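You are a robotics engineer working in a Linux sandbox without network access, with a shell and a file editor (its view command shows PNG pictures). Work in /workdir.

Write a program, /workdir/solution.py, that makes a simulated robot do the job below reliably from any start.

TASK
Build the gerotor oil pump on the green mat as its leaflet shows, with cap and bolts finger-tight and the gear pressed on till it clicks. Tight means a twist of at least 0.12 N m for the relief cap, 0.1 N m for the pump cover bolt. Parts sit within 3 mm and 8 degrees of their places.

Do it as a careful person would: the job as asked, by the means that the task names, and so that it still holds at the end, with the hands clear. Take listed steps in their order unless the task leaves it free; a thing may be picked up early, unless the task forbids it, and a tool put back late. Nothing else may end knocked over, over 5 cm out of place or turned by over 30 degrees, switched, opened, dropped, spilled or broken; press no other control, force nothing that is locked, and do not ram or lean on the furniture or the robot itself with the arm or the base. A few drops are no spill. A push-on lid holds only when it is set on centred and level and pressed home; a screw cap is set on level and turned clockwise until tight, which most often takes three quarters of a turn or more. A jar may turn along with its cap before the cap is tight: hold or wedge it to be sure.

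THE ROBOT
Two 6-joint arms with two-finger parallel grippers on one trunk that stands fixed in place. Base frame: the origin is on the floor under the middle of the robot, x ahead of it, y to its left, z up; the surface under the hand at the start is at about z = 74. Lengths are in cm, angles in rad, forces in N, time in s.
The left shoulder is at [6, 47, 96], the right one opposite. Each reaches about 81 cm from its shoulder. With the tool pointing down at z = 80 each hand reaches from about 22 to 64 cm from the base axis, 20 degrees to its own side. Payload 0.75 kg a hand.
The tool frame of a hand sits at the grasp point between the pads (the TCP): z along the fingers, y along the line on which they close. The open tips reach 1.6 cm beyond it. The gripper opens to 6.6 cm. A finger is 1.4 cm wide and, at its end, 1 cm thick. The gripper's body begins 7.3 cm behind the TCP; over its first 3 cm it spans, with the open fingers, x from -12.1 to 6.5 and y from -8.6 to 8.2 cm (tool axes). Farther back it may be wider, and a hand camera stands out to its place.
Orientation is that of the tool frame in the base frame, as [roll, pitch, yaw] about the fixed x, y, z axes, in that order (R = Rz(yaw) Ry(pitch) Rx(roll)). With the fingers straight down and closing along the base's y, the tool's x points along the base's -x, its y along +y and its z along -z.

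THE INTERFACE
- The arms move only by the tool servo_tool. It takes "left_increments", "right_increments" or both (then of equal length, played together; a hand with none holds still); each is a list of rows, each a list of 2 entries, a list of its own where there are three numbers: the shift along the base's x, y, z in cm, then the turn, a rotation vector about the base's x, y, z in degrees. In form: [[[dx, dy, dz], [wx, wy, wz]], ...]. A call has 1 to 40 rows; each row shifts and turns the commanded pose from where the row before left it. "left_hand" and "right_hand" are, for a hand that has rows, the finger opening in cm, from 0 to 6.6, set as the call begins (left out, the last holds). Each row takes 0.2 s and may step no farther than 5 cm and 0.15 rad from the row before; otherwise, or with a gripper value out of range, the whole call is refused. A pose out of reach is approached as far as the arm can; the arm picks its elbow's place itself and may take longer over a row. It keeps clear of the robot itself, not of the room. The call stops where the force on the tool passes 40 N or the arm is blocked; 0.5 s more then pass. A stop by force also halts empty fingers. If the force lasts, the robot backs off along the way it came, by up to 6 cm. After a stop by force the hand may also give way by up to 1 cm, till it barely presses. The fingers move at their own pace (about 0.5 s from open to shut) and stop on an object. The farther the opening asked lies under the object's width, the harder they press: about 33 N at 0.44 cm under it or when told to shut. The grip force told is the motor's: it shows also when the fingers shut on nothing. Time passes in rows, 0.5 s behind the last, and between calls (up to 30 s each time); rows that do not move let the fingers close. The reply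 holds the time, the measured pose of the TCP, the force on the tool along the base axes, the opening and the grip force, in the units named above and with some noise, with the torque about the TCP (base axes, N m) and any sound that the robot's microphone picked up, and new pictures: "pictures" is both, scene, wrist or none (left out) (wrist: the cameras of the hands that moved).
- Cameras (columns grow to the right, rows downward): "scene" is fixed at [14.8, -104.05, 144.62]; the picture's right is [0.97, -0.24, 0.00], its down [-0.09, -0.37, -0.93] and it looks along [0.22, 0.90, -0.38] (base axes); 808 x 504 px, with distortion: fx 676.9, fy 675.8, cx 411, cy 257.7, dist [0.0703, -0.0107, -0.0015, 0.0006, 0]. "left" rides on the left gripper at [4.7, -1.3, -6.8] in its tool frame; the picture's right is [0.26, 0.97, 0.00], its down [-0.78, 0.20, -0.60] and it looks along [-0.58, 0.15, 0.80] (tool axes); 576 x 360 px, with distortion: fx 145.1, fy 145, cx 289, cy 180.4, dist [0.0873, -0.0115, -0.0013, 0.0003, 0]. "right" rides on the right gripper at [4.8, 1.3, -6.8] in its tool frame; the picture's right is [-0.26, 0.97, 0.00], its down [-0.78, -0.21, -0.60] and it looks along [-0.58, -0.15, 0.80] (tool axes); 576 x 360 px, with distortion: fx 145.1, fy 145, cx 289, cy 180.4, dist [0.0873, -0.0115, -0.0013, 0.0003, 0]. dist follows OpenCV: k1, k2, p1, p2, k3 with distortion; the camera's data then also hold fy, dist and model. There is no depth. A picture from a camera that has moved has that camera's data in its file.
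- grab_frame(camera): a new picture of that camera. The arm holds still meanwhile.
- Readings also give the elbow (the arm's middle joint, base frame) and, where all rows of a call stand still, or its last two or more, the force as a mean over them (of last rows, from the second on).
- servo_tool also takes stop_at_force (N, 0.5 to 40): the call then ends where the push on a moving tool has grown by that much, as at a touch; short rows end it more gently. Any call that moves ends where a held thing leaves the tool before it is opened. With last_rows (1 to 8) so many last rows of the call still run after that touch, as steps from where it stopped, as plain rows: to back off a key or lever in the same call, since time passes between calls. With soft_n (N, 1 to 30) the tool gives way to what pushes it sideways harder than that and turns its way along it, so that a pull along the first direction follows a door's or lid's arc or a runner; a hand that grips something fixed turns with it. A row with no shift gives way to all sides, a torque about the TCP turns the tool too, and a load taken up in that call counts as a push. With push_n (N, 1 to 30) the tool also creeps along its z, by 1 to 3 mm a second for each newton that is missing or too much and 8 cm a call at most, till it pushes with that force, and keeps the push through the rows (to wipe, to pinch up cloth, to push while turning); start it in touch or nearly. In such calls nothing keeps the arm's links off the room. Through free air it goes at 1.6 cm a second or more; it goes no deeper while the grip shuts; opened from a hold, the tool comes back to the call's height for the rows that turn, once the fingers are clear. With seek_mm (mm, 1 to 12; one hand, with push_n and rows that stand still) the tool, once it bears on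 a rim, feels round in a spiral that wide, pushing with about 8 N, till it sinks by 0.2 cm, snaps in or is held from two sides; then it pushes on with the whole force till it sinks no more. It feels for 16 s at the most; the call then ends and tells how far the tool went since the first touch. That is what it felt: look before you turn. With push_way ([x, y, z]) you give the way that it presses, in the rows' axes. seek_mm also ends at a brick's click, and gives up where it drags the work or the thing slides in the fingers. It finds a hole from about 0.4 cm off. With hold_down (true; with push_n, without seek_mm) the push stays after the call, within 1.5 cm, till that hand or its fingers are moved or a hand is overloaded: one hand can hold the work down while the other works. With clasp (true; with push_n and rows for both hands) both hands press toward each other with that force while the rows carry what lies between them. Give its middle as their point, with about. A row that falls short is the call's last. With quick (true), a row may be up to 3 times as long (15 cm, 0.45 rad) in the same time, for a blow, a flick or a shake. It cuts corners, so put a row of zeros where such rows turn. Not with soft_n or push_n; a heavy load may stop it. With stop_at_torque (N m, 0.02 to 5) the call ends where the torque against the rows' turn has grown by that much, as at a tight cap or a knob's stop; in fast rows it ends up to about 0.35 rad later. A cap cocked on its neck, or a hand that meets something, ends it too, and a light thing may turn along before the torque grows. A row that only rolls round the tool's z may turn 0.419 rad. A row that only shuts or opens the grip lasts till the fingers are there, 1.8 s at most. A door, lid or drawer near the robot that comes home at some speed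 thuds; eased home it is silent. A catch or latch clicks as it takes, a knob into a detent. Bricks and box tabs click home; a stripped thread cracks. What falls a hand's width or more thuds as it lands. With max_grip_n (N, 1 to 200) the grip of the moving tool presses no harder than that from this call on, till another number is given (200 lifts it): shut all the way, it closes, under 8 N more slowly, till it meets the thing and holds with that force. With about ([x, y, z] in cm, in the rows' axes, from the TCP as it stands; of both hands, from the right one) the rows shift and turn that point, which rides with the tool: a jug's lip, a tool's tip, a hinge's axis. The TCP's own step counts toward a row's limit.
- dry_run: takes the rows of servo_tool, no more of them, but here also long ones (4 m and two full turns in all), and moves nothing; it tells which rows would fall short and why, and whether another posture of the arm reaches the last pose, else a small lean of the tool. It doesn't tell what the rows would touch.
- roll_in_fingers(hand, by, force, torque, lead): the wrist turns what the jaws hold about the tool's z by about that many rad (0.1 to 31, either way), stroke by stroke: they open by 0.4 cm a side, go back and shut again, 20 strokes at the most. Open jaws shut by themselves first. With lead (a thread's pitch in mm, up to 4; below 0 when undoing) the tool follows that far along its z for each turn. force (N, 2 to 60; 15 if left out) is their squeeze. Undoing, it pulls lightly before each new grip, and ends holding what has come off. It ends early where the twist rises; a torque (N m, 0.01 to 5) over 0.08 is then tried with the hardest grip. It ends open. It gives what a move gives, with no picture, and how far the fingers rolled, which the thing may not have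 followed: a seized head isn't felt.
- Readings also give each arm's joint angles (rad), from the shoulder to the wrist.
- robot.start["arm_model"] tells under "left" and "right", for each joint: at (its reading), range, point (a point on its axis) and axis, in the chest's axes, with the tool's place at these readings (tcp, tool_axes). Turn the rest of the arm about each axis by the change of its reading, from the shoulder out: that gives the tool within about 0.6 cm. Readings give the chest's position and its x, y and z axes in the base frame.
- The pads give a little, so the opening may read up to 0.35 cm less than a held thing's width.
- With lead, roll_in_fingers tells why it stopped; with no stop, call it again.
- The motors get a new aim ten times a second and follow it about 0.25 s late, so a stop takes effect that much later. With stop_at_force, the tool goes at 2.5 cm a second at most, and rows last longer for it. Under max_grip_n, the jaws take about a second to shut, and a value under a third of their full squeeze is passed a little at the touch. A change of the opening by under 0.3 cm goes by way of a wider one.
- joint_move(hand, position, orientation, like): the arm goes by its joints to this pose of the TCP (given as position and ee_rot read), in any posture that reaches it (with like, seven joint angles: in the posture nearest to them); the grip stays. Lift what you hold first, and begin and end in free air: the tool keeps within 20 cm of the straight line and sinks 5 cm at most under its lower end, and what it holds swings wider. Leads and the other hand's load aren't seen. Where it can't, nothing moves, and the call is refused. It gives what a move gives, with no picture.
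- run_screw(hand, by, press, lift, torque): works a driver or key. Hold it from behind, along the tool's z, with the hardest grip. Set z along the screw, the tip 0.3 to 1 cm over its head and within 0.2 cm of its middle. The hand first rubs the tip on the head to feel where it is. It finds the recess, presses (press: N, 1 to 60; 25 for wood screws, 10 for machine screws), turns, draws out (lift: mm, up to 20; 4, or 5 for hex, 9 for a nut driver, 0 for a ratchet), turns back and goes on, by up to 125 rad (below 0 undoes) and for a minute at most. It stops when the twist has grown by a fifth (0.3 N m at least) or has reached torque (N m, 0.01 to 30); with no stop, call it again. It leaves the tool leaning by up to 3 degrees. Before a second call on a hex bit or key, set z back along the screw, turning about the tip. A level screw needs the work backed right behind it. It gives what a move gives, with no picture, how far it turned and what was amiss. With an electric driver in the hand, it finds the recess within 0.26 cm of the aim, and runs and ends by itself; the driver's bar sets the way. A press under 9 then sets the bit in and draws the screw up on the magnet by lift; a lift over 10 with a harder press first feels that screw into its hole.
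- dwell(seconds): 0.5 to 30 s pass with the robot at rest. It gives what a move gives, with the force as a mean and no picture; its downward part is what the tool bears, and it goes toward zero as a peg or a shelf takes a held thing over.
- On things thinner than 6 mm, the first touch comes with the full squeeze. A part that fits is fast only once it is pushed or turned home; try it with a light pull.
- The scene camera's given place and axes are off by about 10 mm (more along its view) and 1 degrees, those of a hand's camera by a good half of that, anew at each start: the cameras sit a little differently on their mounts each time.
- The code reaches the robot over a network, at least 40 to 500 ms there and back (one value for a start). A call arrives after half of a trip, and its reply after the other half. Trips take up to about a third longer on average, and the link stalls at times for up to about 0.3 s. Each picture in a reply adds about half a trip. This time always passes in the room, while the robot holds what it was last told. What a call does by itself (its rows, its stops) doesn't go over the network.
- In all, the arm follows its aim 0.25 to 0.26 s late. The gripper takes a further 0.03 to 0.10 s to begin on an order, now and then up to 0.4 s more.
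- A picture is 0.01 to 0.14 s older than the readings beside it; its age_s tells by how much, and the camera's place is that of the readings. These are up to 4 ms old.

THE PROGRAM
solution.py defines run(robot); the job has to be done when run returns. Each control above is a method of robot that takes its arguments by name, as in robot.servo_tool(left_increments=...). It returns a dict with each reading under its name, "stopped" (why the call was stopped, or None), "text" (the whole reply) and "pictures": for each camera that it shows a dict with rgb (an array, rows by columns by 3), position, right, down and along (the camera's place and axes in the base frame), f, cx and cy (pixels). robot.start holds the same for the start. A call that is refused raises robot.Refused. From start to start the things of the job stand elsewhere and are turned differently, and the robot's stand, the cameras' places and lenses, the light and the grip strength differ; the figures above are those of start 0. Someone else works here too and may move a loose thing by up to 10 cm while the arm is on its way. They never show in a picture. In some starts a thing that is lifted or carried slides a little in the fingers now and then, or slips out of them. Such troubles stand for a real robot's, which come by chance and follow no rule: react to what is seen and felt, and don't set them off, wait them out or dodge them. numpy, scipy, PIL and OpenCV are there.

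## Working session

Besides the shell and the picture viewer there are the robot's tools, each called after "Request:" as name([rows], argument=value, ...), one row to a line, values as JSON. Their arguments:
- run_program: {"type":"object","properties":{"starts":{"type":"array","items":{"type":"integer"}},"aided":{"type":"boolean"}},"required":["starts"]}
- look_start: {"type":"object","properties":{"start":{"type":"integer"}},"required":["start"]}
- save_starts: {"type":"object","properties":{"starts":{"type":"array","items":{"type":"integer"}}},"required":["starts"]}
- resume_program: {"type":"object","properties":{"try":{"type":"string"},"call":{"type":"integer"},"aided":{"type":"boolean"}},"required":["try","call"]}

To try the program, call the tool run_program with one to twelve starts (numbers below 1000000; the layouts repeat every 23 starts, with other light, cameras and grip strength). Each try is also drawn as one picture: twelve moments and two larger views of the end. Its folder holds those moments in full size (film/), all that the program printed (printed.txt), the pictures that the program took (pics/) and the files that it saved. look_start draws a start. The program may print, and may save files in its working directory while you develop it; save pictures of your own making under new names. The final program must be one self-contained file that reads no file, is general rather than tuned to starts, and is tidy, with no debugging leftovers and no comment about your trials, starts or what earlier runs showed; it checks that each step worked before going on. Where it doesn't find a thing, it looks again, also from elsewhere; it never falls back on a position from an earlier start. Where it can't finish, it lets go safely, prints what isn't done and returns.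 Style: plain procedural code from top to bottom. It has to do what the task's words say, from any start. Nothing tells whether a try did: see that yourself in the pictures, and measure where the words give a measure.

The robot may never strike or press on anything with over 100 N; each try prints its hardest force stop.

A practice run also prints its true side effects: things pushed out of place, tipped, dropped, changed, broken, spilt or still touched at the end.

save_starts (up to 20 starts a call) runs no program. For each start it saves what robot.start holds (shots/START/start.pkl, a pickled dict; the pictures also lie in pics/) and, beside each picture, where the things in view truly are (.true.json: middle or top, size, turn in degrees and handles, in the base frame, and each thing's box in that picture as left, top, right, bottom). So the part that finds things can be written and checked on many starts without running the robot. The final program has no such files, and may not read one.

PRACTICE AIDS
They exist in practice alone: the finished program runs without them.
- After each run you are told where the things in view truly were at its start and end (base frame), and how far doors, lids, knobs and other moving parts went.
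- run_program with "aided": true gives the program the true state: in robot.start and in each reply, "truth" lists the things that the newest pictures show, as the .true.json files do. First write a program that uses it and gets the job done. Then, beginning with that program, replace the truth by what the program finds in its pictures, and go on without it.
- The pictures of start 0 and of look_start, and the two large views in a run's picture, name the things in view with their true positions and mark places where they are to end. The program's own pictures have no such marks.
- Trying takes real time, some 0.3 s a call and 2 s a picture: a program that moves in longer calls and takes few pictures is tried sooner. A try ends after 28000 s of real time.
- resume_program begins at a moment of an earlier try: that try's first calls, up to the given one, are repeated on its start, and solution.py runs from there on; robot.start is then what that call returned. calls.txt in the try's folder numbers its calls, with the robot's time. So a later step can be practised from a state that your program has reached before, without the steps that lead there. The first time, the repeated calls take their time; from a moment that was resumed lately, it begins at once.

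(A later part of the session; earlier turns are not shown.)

```bash
cd /workdir && ls && wc -l src/*.py dev/*.py solution.py && cat build.py
```

```text
build.py
dev
old
pics
runs
shots
solution.py
src
start0
tools_show.py
v
    78 src/s1_geom.py
   107 src/s2_shape.py
    84 src/s3_parts.py
   169 src/s4_fit.py
   185 src/s5_world.py
   117 src/s6_move.py
    98 src/s7_plan.py
    29 dev/c_all.py
    13 dev/c_all2.py
    23 dev/c_body.py
    56 dev/c_finger.py
    31 dev/c_fric.py
    24 dev/c_kin.py
    27 dev/c_shapes.py
    29 dev/calib.py
    16 dev/dbg.py
    83 dev/drv.py
    63 dev/ex.py
    15 dev/geo.py
    39 dev/models0.py
    67 dev/p1_geom.py
   108 dev/p2_shape.py
   165 dev/p3_fit.py
    46 dev/p4_arm.py
    24 dev/show.py
   848 dev/sol.py
    14 dev/t1.py
    13 dev/t2.py
    17 dev/t3.py
    15 dev/view.py
    76 solution.py
  2679 total
import glob,sys
def source(): return '\n\n'.join(open(f).read().strip('\n')+'\n' for f in sorted(glob.glob('/workdir/src/s*.py')))
def write(path='/workdir/dev/sol.py'): open(path,'w').write(source())
if __name__=='__main__':
    write()
    if 'final' in sys.argv: write('/workdir/solution.py')
```

```bash
cd /workdir && cat src/s0*.py src/s1_geom.py src/s2_shape.py src/s3_parts.py 2>/dev/null
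```

```text
import cv2
import numpy as np
from scipy.spatial import ConvexHull, cKDTree
from scipy.spatial.transform import Rotation

# ---------------------------------------------------------------- rigid motions (cm, rad)

UP = np.array([0.0, 0.0, 1.0])


def turn(vector):
    return Rotation.from_rotvec(np.asarray(vector, float)).as_matrix()


def turn_vector(matrix):
    return Rotation.from_matrix(matrix[:3, :3]).as_rotvec()


def frame(place=(0, 0, 0), axes=None):
    pose = np.eye(4)
    pose[:3, 3] = place
    if axes is not None:
        pose[:3, :3] = axes[:3, :3]
    return pose


def upright(x, y, z, yaw=0.0):
    return frame((x, y, z), turn(UP * yaw))


def inverse(pose):
    return frame(-pose[:3, :3].T @ pose[:3, 3], pose[:3, :3].T)


def carry(pose, points):
    return np.asarray(points, float) @ pose[:3, :3].T + pose[:3, 3]


def nudge(step):
    return frame(step[:3], turn(step[3:]))


def difference(pose, other):
    """The step (shift, turn), in the axes of pose, that leads from pose to other."""
    step = inverse(pose) @ other
    return np.r_[step[:3, 3], turn_vector(step)]


def gap(pose, goal):
    """The shift and turn, in base axes, from a pose to a goal."""
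    return np.r_[goal[:3, 3] - pose[:3, 3], turn_vector(goal[:3, :3] @ pose[:3, :3].T)]


def passed_on(pose):
    """The step of a pose, in its own axes, for each step of the frame that it is given in."""
    back = pose[:3, :3].T
    return np.block([[back, back @ np.cross(np.eye(3), pose[:3, 3]).T], [np.zeros((3, 3)), back]])


def yaw_of(pose):
    return np.arctan2(pose[1, 0] - pose[0, 1], pose[0, 0] + pose[1, 1])


def lean_of(pose):
    return np.arccos(np.clip(pose[2, 2], -1, 1))


def wrap(angle, period=2 * np.pi):
    return (angle + period / 2) % period - period / 2


def heading(angle):
    return np.array([np.cos(angle), np.sin(angle), 0.0])


def length(vector):
    return float(np.linalg.norm(vector))

# ---------------------------------------------------------------- shapes made of upright prisms

CELL = 0.025


def ring(radius, at=(0, 0), count=None):
    """An outline round a point; the radius is a number or a function of the angle."""
    count = count or (120 if callable(radius) else int(max(24, 30 * radius)))
    angle = np.arange(count) * 2 * np.pi / count
    radius = radius(angle) if callable(radius) else radius
    return np.c_[radius * np.cos(angle), radius * np.sin(angle)] + at


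def polygon(corners, spacing=0.15):
    corners = np.asarray(corners, float)
    return np.vstack([np.linspace(a, b, max(2, int(length(b - a) / spacing)), endpoint=False)
                      for a, b in zip(corners, np.roll(corners, -1, 0))])


def box(x0, x1, y0, y1, spacing=0.2):
    return polygon([(x0, y0), (x1, y0), (x1, y1), (x0, y1)], spacing)


def hexagon(flats):
    return polygon(ring(flats / np.sqrt(3), count=6), 0.1)


def filled(shape, points, layer="solid"):
    low, high = shape[layer]
    cell = np.rint((points[..., :2] - shape["corner"]) / CELL).astype(int)
    column = np.clip(cell[..., 0], 0, low.shape[1] - 1)
    row = np.clip(cell[..., 1], 0, low.shape[0] - 1)
    return (points[..., 2] > low[row, column]) & (points[..., 2] < high[row, column])


def make_shape(prisms):
    """Prisms are (outline, foot, top, kind). Kinds: solid, hole, and blank for a solid whose edges are not used."""
    outlines = np.vstack([prism[0] for prism in prisms])
    corner = outlines.min(0) - 0.2
    size = np.ceil((outlines.max(0) + 0.2 - corner) / CELL).astype(int)[::-1]
    low, high = np.full(size, 99, np.float32), np.full(size, -99, np.float32)
    for outline, foot, top, kind in prisms:
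        inside = np.zeros(size, np.uint8)
        cv2.fillPoly(inside, [np.rint((outline - corner) / CELL * 16).astype(np.int32)], 1, shift=4)
        inside = inside > 0
        if kind == "hole":
            high[inside] = np.minimum(high[inside], foot)
        else:
            low[inside], high[inside] = np.minimum(low[inside], foot), np.maximum(high[inside], top)
    kernel = np.ones((3, 3), np.uint8)
    shape = {"corner": corner, "solid": (low, high), "walls": [],
             "core": (cv2.dilate(low, kernel) + 0.02, cv2.erode(high, kernel) - 0.02),
             "bounds": np.array([[*corner, low.min()], [*(outlines.max(0) + 0.2), high.max()]])}
    edges = []
    for number, (outline, foot, top, kind) in enumerate(prisms):
        if kind == "blank":
            continue
        along = np.c_[np.roll(outline, -1, 0) - outline, np.zeros(len(outline))]
        middle = np.c_[outline, np.zeros(len(outline))] + along / 2
        along /= np.linalg.norm(along, axis=1, keepdims=True)
        outward = np.cross(along, UP) * (-1 if kind == "hole" else 1)
        shape["walls"].append((outline, outward, foot, top, number))
        for level, height in enumerate((foot, top)):
            points = middle + UP * height
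            count = sum(filled(shape, points + 0.06 * (a * outward + b * UP)).astype(int)
                        for a in (-1, 1) for b in (-1, 1))
            label = np.full(len(points), 3 * number + level)
            edges.append(np.c_[points, along, label, np.where(count == 1, 1.0, 0.25)][count % 2 == 1])
    shape["edges"] = np.vstack(edges)
    return shape


def hidden_by(shape, points, eye):
    """Which points the shape hides from the eye; all in the shape's own frame."""
    ray = eye - points
    reach = np.linalg.norm(ray, axis=1, keepdims=True)
    ray = ray / reach + 1e-9
    near, far = (shape["bounds"][0] - points) / ray, (shape["bounds"][1] - points) / ray
    first = np.maximum(np.minimum(near, far).max(1), 0.08)
    last = np.minimum(np.maximum(near, far).min(1), reach[:, 0])
    hidden = np.zeros(len(points), bool)
    cross = last > first
    if cross.any():
        steps = first[cross, None] + (last - first)[cross, None] * np.linspace(0, 1, 45) ** 1.5
        hidden[cross] = filled(shape, points[cross, None] + ray[cross, None] * steps[..., None], "core").any(1)
    return hidden


def edges_seen(shape, eye):
    """Rows of point, direction, label and weight for the edges that an eye in the shape's frame sees."""
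    edges = [shape["edges"]]
    for outline, outward, foot, top, number in shape["walls"]:
        facing = ((eye[:2] - (outline + np.roll(outline, -1, 0)) / 2) * outward[:, :2]).sum(1) > 0
        before = np.roll(outward, 1, 0)
        contour = facing != np.roll(facing, 1)
        crease = facing & ((outward * before).sum(1) < 0.7)
        heights = np.arange(foot + 0.1, top - 0.05, 0.12)
        for index in np.flatnonzero(contour | crease):
            points = np.c_[np.tile(outline[index], (len(heights), 1)), heights]
            out = outward[index] + before[index]
            out *= 0.06 / max(length(out), 1e-6)
            points = points[filled(shape, points - out) & ~filled(shape, points + out)]
            rest = [0, 0, 1, 3 * number + 2, 1.0 if contour[index] else 0.25]
            edges.append(np.c_[points, np.tile(rest, (len(points), 1))])
    edges = np.vstack(edges)
    return edges[~hidden_by(shape, edges[:, :3], eye)]

# ---------------------------------------------------------------- the kit and the gripper

MAT = 74.0
BODY_TOP, POCKET_FLOOR, ECCENTRIC = 2.76, 1.38, 0.29
TOWER, TOWER_TOP, NECK_TOP = (0.0, 5.83), 3.15, 4.1
EAR, PLATE, BOSS_TOP, SHAFT_TOP, RACK_TOP = 4.9, 0.62, 2.0, 5.5, 2.0


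def outer_teeth(angle):
    angle = wrap(angle, 2 * np.pi / 5)
    chord = 0.82 ** 2 - (2.36 * np.sin(angle)) ** 2
    return np.minimum(2.2, np.where(chord > 0, 2.36 * np.cos(angle) - np.sqrt(np.abs(chord)), 9))


def ears(radius, foot, top, kind):
    return [(ring(radius, (side * EAR, 0), 36), foot, top, kind) for side in (-1, 1)]


def port(angle):
    return box(3.5, 5.5, -0.8, 0.8) @ turn(UP * angle)[:2, :2].T, 0.3, 1.9, "blank"


SHAPES = {kind: make_shape(prisms) for kind, prisms in {
    "body": [(ring(4.0), 0, BODY_TOP, "solid"), *ears(1.12, 0, BODY_TOP, "solid"),
             (box(-4.6, 4.6, -0.8, 0.8), 0, BODY_TOP, "blank"), (box(-0.7, 0.7, 3.5, 5.5), 0, 1.8, "blank"),
             port(-np.pi / 3), port(-2 * np.pi / 3),
             (ring(1.3, TOWER), 0, TOWER_TOP, "solid"), (ring(0.91, TOWER, 36), TOWER_TOP, NECK_TOP, "solid"),
             (ring(0.675, TOWER, 30), 1, NECK_TOP, "hole"),
             (ring(2.865, (ECCENTRIC, 0)), POCKET_FLOOR, BODY_TOP, "hole"),
             (ring(0.635, count=30), -0.1, POCKET_FLOOR, "hole"), *ears(0.45, 0.5, BODY_TOP, "hole")],
    "outer rotor": [(ring(2.75), 0, 1.4, "solid"), (ring(outer_teeth), -0.1, 1.4, "hole")],
    "inner rotor": [(ring(0.6), -1.1, 0, "solid"), (ring(lambda a: 1.5 + 0.31 * np.cos(4 * a), count=80), 0, 1.38, "solid"),
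                    (ring(0.6), 1.38, 3.6, "solid"), (ring(0.49), 3.6, SHAFT_TOP, "solid")],
    "plunger": [(ring(0.59), 0, 1.55, "solid")],
    "spring": [(ring(0.55), 0, 2.35, "solid")],
    "cap": [(hexagon(2.17), 0, 1.9, "solid")],
    "cover": [(ring(3.99), 0, PLATE, "solid"), *ears(1.12, 0, PLATE, "solid"),
              (box(-4.6, 4.6, -0.7, 0.7), 0, PLATE, "blank"), (ring(1.38), PLATE, BOSS_TOP, "solid"),
              (ring(0.66), -0.1, BOSS_TOP, "hole"), *ears(0.46, -0.1, PLATE, "hole")],
    "bolt": [(ring(0.4), -1.5, 0, "solid"), (ring(0.85, count=30), 0, 0.18, "solid"), (hexagon(1.3), 0.18, 1.1, "solid")],
    "gear": [(ring(lambda a: 2.14 + 0.17 * np.clip(1.3 * np.cos(24 * a), -1, 1), count=192), 0, 0.95, "solid"),
             (ring(1.09), 0.95, 1.77, "solid"), (ring(0.57), -0.1, 1.77, "hole")],
    "rack": [(box(-2.85, 23.0, -1.6, 1.6, 0.3), 0, RACK_TOP, "solid")],
}.items()}
THINGS = ["body", "cover", "outer rotor", "gear", "rack", "cap", "inner rotor", "bolt 1", "bolt 2", "plunger", "spring"]

RACKED = ["inner rotor", "bolt 1", "bolt 2", "spring"]

TIP = np.array([0.19, 0.0, 1.67])
# Cuts through a finger in the tool's frame: z, x from and to, y from and to (outward from the opening).
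FINGER = [(1.67, -0.3, 0.67, 0.0, 0.22), (-1.33, -1.36, 1.29, 0.15, 1.48), (-4.2, -2.4, 1.9, 0.2, 4.2)]
FINGER_EDGES = [((0.48, 0.0, 1.67), (-0.1, 0.0, 1.67)), ((-0.371, 0.02, 1.46), (-1.567, 0.341, -1.93)),
                ((0.716, 0.305, 1.46), (1.166, 1.23, -0.73))]


def shape_of(name):
    return SHAPES[name.rstrip(" 12")]


def finger_solids(opening):
    """The corners of four convex pieces that make up the two fingers."""
    return [np.array([(x, side * (opening / 2 + y), z) for z, x0, x1, y0, y1 in cuts for x in (x0, x1) for y in (y0, y1)])
            for side in (-1, 1) for cuts in zip(FINGER, FINGER[1:])]


def finger_outline(opening):
    """The fingers' edges against the background, as a shape without a body, and the way out at each point."""
    edges, outward = [], []
    for side in (-1, 1):
        for label, (ends, way) in enumerate(zip(FINGER_EDGES, ((0, 0, 1), (0, -1, 0), (0, 1, 0)))):
            a, b = (np.array(ends) + (0, opening / 2, 0)) * (1, side, 1)
            points = np.linspace(a, b, int(length(b - a) / 0.1))
            edges.append(np.c_[points, np.tile([*(b - a) / length(b - a), label + 5 * side, 1.0], (len(points), 1))])
            outward.append(np.tile(np.multiply(way, (1, side, 1)), (len(points), 1)))
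    return {"edges": np.vstack(edges)}, np.vstack(outward)


def gripper_boxes(opening):
    """Boxes (x, y and z, each from and to) round the gripper in the tool's frame."""
    fingers = [(-x, x, opening / 2, opening / 2 + y, z0, z1)
               for x, y, z0, z1 in ((0.8, 0.9, 0.3, 1.67), (1.35, 1.5, -1.4, 0.3), (2.0, 2.6, -3.5, -1.4), (2.5, 3.6, -7.3, -3.5))]
    return np.array(fingers + [(x0, x1, -y1, -y0, z0, z1) for x0, x1, y0, y1, z0, z1 in fingers]
                    + [(-2.8, 2.8, -8.7, 8.7, -11, -7.2), (2.8, 7.0, -2.8, 2.8, -9.5, -6.5),
                       (-12.3, -2.8, -3, 3, -16, -9.5), (-3.2, 3.2, -3.5, 3.5, -22, -11)]).reshape(-1, 3, 2)
```

```bash
cd /workdir && cat src/s4_fit.py src/s5_world.py
```

```text
# ---------------------------------------------------------------- pictures and edge fitting


def make_view(picture):
    axes = np.array([picture["right"], picture["down"], picture["along"]], float).T
    return {"tone": cv2.GaussianBlur(np.asarray(picture["rgb"], np.float32), (0, 0), 0.5),
            "told": frame(picture["position"], turn(turn_vector(axes))),
            "focus": np.array([picture["f"], picture.get("fy", picture["f"])]),
            "centre": np.array([picture["cx"], picture["cy"]]),
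            "lens": np.asarray(picture.get("dist", np.zeros(5)), float), "fingers": []}


def project(view, points):
    """Pixels of points that are given in the camera's frame; far outside for what the lens can't see."""
    depth = np.maximum(points[..., 2], 1e-3)
    x, y = points[..., 0] / depth, points[..., 1] / depth
    k1, k2, p1, p2, k3 = view["lens"]
    square = np.minimum(x * x + y * y, 5.0)
    gain = 1 + square * (k1 + square * (k2 + square * k3))
    bent = np.stack([x * gain + 2 * p1 * x * y + p2 * (square + 2 * np.minimum(x * x, 5)),
                     y * gain + 2 * p2 * x * y + p1 * (square + 2 * np.minimum(y * y, 5))], -1)
    return np.clip(bent * view["focus"] + view["centre"], -5000, 5000)


def sample(image, pixels, mode=cv2.INTER_CUBIC):
    flat = pixels.reshape(-1, 2).astype(np.float32)
    count = len(flat)
    flat = np.vstack([flat, np.zeros((256 - count % 256, 2), np.float32)]).reshape(-1, 256, 2)
    values = cv2.remap(image, flat, None, mode, borderMode=cv2.BORDER_REPLICATE)
    return values.reshape(-1, *image.shape[2:])[:count].reshape(*pixels.shape[:-1], *image.shape[2:])


def in_sight(view, points, pixels):
    """Which points of the camera's frame lie within the picture and not behind a finger."""
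    rows, columns = view["tone"].shape[:2]
    seen = (pixels > 3).all(-1) & (pixels[..., 0] < columns - 4) & (pixels[..., 1] < rows - 4)
    for planes in view["fingers"]:
        slope = points @ planes[:, :3].T + 1e-9
        cut = (0.1 - planes[:, 3]) / slope
        seen &= np.where(slope < 0, cut, 0).max(-1) > np.minimum(np.where(slope > 0, cut, 1).min(-1), 1)
    return seen


def outline_in(view, pose, shape, screens=()):
    """The edges that the view shows of a shape at a pose in the camera's frame.
    Screens are other shapes, each with its pose in the camera's frame, that may hide them."""
    edges = edges_seen(shape, inverse(pose)[:3, 3]) if "walls" in shape else shape["edges"]
    for screen, place in screens:
        back = inverse(place)
        edges = edges[~hidden_by(screen, carry(back @ pose, edges[:, :3]), back[:3, 3])]
    points = carry(pose, edges[:, :3])
    pixels = project(view, points)
    along = project(view, carry(pose, edges[:, :3] + 0.02 * edges[:, 3:6])) - pixels
    stretch = np.linalg.norm(along, axis=1)
    keep = in_sight(view, points, pixels) & (stretch > 0.2 * np.median(np.r_[stretch, 1e-3]))
    edges, pixels, along = edges[keep], pixels[keep], along[keep] / stretch[keep, None]
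    normal = np.c_[along[:, 1], -along[:, 0]]
    weight = edges[:, 7].copy()
    if len(edges) > 1:
        a, b = cKDTree(pixels).query_pairs(2.6, output_type="ndarray").T
        same = edges[a, 6] == edges[b, 6]
        weight /= np.maximum(1, (1 + np.bincount(np.r_[a[same], b[same]], minlength=len(edges))) / 3.5)
        apart = np.abs(((pixels[a] - pixels[b]) * normal[a]).sum(1))
        crowded = ~same & (np.abs((normal[a] * normal[b]).sum(1)) > 0.8) & (apart > 0.35)
        weight[np.unique(np.r_[a[crowded], b[crowded]])] *= 0.2
    return {"points": edges[:, :3], "pixels": pixels, "normal": normal, "weight": weight}


def edge_offsets(view, pixels, normal, reach):
    """How far along each normal the most likely edge lies, and how clear it is (0 to 1)."""
    offsets = np.arange(-reach - 1, reach + 1.01, 0.5)
    colour = sample(view["tone"], pixels[:, None] + normal[:, None] * offsets[None, :, None])
    slope = np.linalg.norm(colour[:, 2:] - colour[:, :-2], axis=2)
    offsets = offsets[2:-2]
    left, middle, right = slope[:, :-2], slope[:, 1:-1], slope[:, 2:]
    floor = 6 + 0.05 * colour.mean((1, 2))[:, None]
    clear = middle ** 2 / (middle ** 2 + floor ** 2) * (middle >= left) * (middle > right)
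    best = (clear * middle ** 0.4 * np.exp(-0.7 * (offsets / reach) ** 2)).argmax(1)
    pick = np.arange(len(pixels)), best
    bend = np.minimum(left[pick] - 2 * middle[pick] + right[pick], -1e-6)
    return offsets[best] + 0.5 * np.clip(0.5 * (left[pick] - right[pick]) / bend, -0.5, 0.5), clear[pick]


def edge_rates(view, pose, points, normal):
    """How the edges move along their normals for each of the six steps of the thing in its own frame."""
    pixels = project(view, carry(pose, points))
    moves = [np.tile(axis, (len(points), 1)) for axis in np.eye(3)] + [np.cross(axis, points) for axis in np.eye(3)]
    return np.stack([((project(view, carry(pose, points + 1e-4 * move)) - pixels) * normal).sum(1) * 1e4
                     for move in moves], 1)


def fit_pose(view, pose, shape, stiffness, prior, screens=(), reaches=(3, 2.5, 2, 1.5, 1.5)):
    """Fits a shape's pose in the camera to the picture's edges; the stiffness ties it to the prior pose.
    Neighbouring edge points err alike, so a long outline counts for less than its number of points."""
    fit = {"pose": pose, "score": 0.0, "count": 0.0}
    for reach in reaches:
        seen = outline_in(view, pose, shape, screens)
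        count = float(seen["weight"].sum())
        if count < 3:
            return dict(fit, score=0.0)
        offset, clear = edge_offsets(view, seen["pixels"], seen["normal"], reach)
        rates = edge_rates(view, pose, seen["points"], seen["normal"])
        away, step = difference(prior, pose), np.zeros(6)
        worth = seen["weight"] * clear * 12 / np.sqrt(count + 9)
        for softness in (reach, reach / 2, reach / 4, reach / 4):
            weight = worth / (1 + ((offset - rates @ step) / softness) ** 2)
            information = rates.T @ (rates * weight[:, None])
            step = np.linalg.solve(information + stiffness, rates.T @ (weight * offset) - stiffness @ away)
        pose = pose @ nudge(step)
        match = clear * np.exp(-0.5 * ((offset - rates @ step) / 0.6) ** 2)
        fit = {"pose": pose, "score": float(np.average(match, weights=seen["weight"])), "count": count,
               "information": information, "strain": float((away + step) @ stiffness @ (away + step))}
    return fit


def edge_map(image, blur):
    """For each pixel, the two parts of its edge direction doubled, each scaled by how clear the edge is."""
    across, down = (cv2.Sobel(image, cv2.CV_32F, a, 1 - a, ksize=3, scale=0.125) for a in (1, 0))
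    xx, yy, xy = (across * across).sum(2), (down * down).sum(2), (across * down).sum(2)
    size = xx + yy + (5 + 0.04 * image.mean(2)) ** 2
    return cv2.GaussianBlur(np.dstack([(xx - yy) / size, 2 * xy / size]), (0, 0), blur)


def doubled(normal):
    return np.c_[normal[:, 0] ** 2 - normal[:, 1] ** 2, 2 * normal[:, 0] * normal[:, 1]]


def best_shifts(view, seen, reach, count):
    """The shifts in pixels, within the reach, that lay an outline best on the picture's edges."""
    if "edges" not in view:
        view["edges"] = edge_map(view["tone"], 0.9)
    padded = np.pad(view["edges"], ((reach, reach), (reach, reach), (0, 0)))
    total = np.zeros((2 * reach + 1, 2 * reach + 1), np.float32)
    ways = (doubled(seen["normal"]) * seen["weight"][:, None]).astype(np.float32)
    for (column, row), way in zip(np.rint(seen["pixels"]).astype(int), ways):
        total += padded[row:row + 2 * reach + 1, column:column + 2 * reach + 1] @ way
    rows, columns = np.nonzero(total == cv2.dilate(total, np.ones((5, 5), np.uint8)))
    return [np.array([columns[i], rows[i]]) - reach for i in np.argsort(-total[rows, columns])[:count]]


def search_pose(view, prior, shape, spread, screens=()):
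    """The best fit of a shape that is expected at a pose in the camera, give or take a covariance."""
    stiffness = np.linalg.inv(spread)
    seen = outline_in(view, prior, shape, screens)
    if seen["weight"].sum() < 3:
        return {"pose": prior, "score": 0.0, "count": 0.0}
    axes = np.repeat(np.eye(2), len(seen["points"]), axis=0)
    rates = edge_rates(view, prior, np.vstack([seen["points"]] * 2), axes)
    weighted = rates * np.tile(seen["weight"], 2)[:, None] / seen["weight"].sum()
    reach = int(np.clip(3 * np.sqrt(((rates @ spread) * weighted).sum() / 2), 2, 45))
    fits = []
    for shift in best_shifts(view, seen, reach, 1 if reach < 4 else 2):
        step = np.linalg.solve(weighted.T @ rates + stiffness / 5, weighted.T @ (axes @ shift))
        fits.append(fit_pose(view, prior @ nudge(step), shape, stiffness, prior, screens))
    return max(fits, key=lambda fit: fit["score"] - 0.004 * fit.get("strain", 0))


def find_mount(pictures, told, opening):
    """The camera's true pose on its gripper, from the fingers' outline in pictures with different backgrounds."""
    view = make_view(dict(pictures[0], rgb=np.max([picture["rgb"] for picture in pictures], axis=0)))
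    outline, outward = finger_outline(opening)
    light = cv2.GaussianBlur(np.clip(view["tone"].max(2), 45, 95), (0, 0), 1.5)
    steps = np.stack(np.meshgrid(*(np.arange(-span, span + 0.01, 0.15) for span in (1.5, 1.5, 2.4))), -1).reshape(-1, 1, 3)
    outside, inside = (sample(light, project(view, carry(inverse(told), outline["edges"][::2, :3] + side * outward[::2] - steps)),
                              cv2.INTER_LINEAR).mean(1) for side in (0.15, -0.15))
    start = frame(steps[np.argmax(outside - inside), 0]) @ told
    stiffness = passed_on(start).T @ np.diag(1 / np.square([0.5, 0.5, 0.5, 0.007, 0.007, 0.007])) @ passed_on(start)
    fit = fit_pose(view, inverse(start), outline, stiffness, inverse(start), reaches=(4, 3, 3, 2, 1.5, 1.5))
    return inverse(fit["pose"]), fit["score"]
# ---------------------------------------------------------------- what the robot believes
# One Kalman filter holds the errors of the joint readings, the play of each arm and the pose of every thing.
# Each node has six entries in it. A thing's parent is the room (None), a hand or the pump body.

HANDS = ("left", "right")
JOINTS = [0, 1, 3, 4, 5, 6]
NODES = [hand + part for hand in HANDS for part in (" joints", " play", "")] + THINGS
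PLAY = np.array([0.12, 0.12, 0.1, 0.005, 0.005, 0.005])
world = {}


def slot(name):
    return slice(6 * NODES.index(name), 6 * NODES.index(name) + 6)


def known(name):
    return name in world["pose"]


def make_chain(start, hand):
    model = start["arm_model"][hand]
    chest = frame(start["chest position"], np.array(start["chest axes"], float).T)
    axes = np.array(model["axis"], float)[JOINTS] @ chest[:3, :3].T
    tool = turn(turn_vector(np.array(model["tool_axes"], float).T))
    return {"at": np.array(model["at"], float)[JOINTS], "range": np.array(model["range"], float)[JOINTS],
            "points": carry(chest, np.array(model["point"], float)[JOINTS]),
            "axes": axes / np.linalg.norm(axes, axis=1, keepdims=True), "tool": chest @ frame(model["tcp"], tool)}


def forward(chain, joints):
    """The tool's pose, and its shift and turn in base axes for a step of each joint."""
    turns = Rotation.from_rotvec(chain["axes"] * (joints - chain["at"])[:, None]).as_matrix()
    pose, points, axes = np.eye(4), [], []
    for point, axis, matrix in zip(chain["points"], chain["axes"], turns):
        points.append(carry(pose, point))
        axes.append(pose[:3, :3] @ axis)
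        pose = pose @ frame(point - matrix @ point, matrix)
    pose = pose @ chain["tool"]
    return pose, np.vstack([np.cross(axes, pose[:3, 3] - points).T, np.transpose(axes)])


def solve_joints(chain, goal, joints):
    """The joint angles near the given ones that reach the goal, or None."""
    scale = np.array([1, 1, 1, 20, 20, 20])
    for _ in range(25):
        pose, rates = forward(chain, joints)
        miss, rates = gap(pose, goal) * scale, rates * scale[:, None]
        if length(miss) < 0.002:
            return joints
        step = np.linalg.solve(rates.T @ rates + 0.02 * np.eye(6), rates.T @ miss)
        joints = joints + step / max(1, np.abs(step).max() / 0.4)
    return None


def read_pose(reply, hand):
    return frame(reply[hand + "_position"], Rotation.from_euler("xyz", reply[hand + "_ee_rot"]).as_matrix())


def set_node(name, parent, pose, spread):
    """Gives a node a new pose that owes nothing to what was believed before."""
    world["parent"][name], world["pose"][name] = parent, pose
    world["spread"][slot(name), :] = world["spread"][:, slot(name)] = 0
    doubt(name, spread)


def doubt(name, spread):
    world["spread"][slot(name), slot(name)] += np.diag(np.square(spread))


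def start_world(robot):
    world.clear()
    world.update(robot=robot, parent={}, pose={}, spread=np.zeros((6 * len(NODES),) * 2), walls=np.zeros((0, 3)))
    for hand in HANDS:
        told = inverse(read_pose(robot.start, hand)) @ make_view(robot.start["pictures"][hand])["told"]
        world[hand] = {"chain": make_chain(robot.start, hand), "mount": told, "error": np.zeros(6), "slack": np.zeros(6)}
        doubt(hand + " joints", np.radians([2.5, 1.5, 2.5, 6, 3, 4]))
        set_node(hand + " play", hand + " joints", np.eye(4), PLAY)
        set_node(hand, hand + " play", frame((0, 0, 0)), [0.15, 0.1, 0.3, 0.005, 0.007, 0.005])
    take_readings(robot.start)


def take_readings(reply):
    """Notes where the motors stand. The farther an arm has gone, the less is known of its play."""
    for hand in HANDS:
        arm = world[hand]
        pose, rough = read_pose(reply, hand), np.array(reply[hand + "_joint angles"], float)[JOINTS]
        joints = solve_joints(arm["chain"], pose, rough)
        keep = np.exp(-length(gap(arm.get("read", pose), pose) * [1, 1, 1, 10, 10, 10]) / 10)
        arm.update(read=pose, joints=rough if joints is None else joints, opening=reply[hand + "_gripper_width"])
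        name = hand + " play"
        world["pose"][name] = nudge(keep * difference(np.eye(4), world["pose"][name]))
        world["spread"][slot(name), :] *= keep
        world["spread"][:, slot(name)] *= keep
        doubt(name, PLAY * np.sqrt(1 - keep ** 2))


def locate(name):
    """A node's pose in the room, and its step in its own axes for each entry of the filter."""
    rates = np.zeros((6, len(world["spread"])))
    if name is None:
        return np.eye(4), rates
    if name.endswith("joints"):
        arm = world[name.split()[0]]
        pose, turned = forward(arm["chain"], arm["joints"] + arm["error"])
        rates[:, slot(name)] = np.kron(np.eye(2), pose[:3, :3].T) @ turned
        return pose, rates
    base, rates = locate(world["parent"][name])
    rates = passed_on(world["pose"][name]) @ rates
    rates[:, slot(name)] += np.eye(6)
    return base @ world["pose"][name], rates


def where(name):
    return locate(name)[0]


def relate(base, name):
    """Like locate, but as seen from another node."""
    (origin, origin_rates), (pose, rates) = locate(base), locate(name)
    pose = inverse(origin) @ pose
    return pose, rates - passed_on(pose) @ origin_rates


def attach(name, parent):
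    """From now on the thing moves with this parent."""
    pose, rates = relate(parent, name)
    change = np.eye(len(world["spread"]))
    change[slot(name)] = rates
    world["spread"] = change @ world["spread"] @ change.T
    world["parent"][name], world["pose"][name] = parent, pose


def learn(rates, step, information):
    """Takes in a measurement that has moved the entries picked by the rates by this step."""
    shared = world["spread"] @ rates.T
    before = np.linalg.inv(rates @ shared)
    gain = shared @ before
    spread = world["spread"] - gain @ shared.T + gain @ np.linalg.inv(before + information) @ gain.T
    world["spread"] = (spread + spread.T) / 2
    change = gain @ step
    for hand in HANDS:
        world[hand]["error"] = world[hand]["error"] + change[slot(hand + " joints")]
    for name in world["pose"]:
        world["pose"][name] = world["pose"][name] @ nudge(change[slot(name)])


def assume(base, name, pose, spread):
    """Takes in that a node stands at about this pose on another."""
    expected, rates = relate(base, name)
    information = np.diag(1 / np.square(spread))
    before = np.linalg.inv(rates @ world["spread"] @ rates.T)
    learn(rates, np.linalg.solve(before + information, information @ difference(expected, pose)), information)


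def hand_view(hand, reply):
    view = make_view(reply["pictures"][hand])
    back = inverse(world[hand]["mount"])
    solids = finger_solids(world[hand]["opening"])
    return dict(view, hand=hand, back=back, fingers=[ConvexHull(carry(back, solid)).equations for solid in solids])


def screens_for(view, name, pose):
    """The other things that lie near the line of sight to a pose in the camera."""
    camera = view["back"] @ inverse(where(view["hand"]))
    others = [(shape_of(other), camera @ where(other)) for other in THINGS if other != name and known(other)]
    ray = pose[:3, 3] / length(pose[:3, 3])
    return [(shape, place) for shape, place in others if length(np.cross(place[:3, 3], ray))
            < np.abs(shape["bounds"]).max() + np.abs(shape_of(name)["bounds"]).max()]


def match(view, name):
    """Fits a thing to the picture near where it is believed to be."""
    pose, rates = relate(view["hand"], name)
    pose = view["back"] @ pose
    fit = search_pose(view, pose, shape_of(name), rates @ world["spread"] @ rates.T, screens_for(view, name, pose))
    return dict(fit, rates=rates, step=difference(pose, fit["pose"]))


def measure(view, name):
    """Whether the picture shows the thing where it is believed to be; if so, the belief is corrected."""
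    fit = match(view, name)
    good = fit["score"] > 0.42 and fit["strain"] < 30
    if good:
        learn(fit["rates"], fit["step"], fit["information"])
    return good
```

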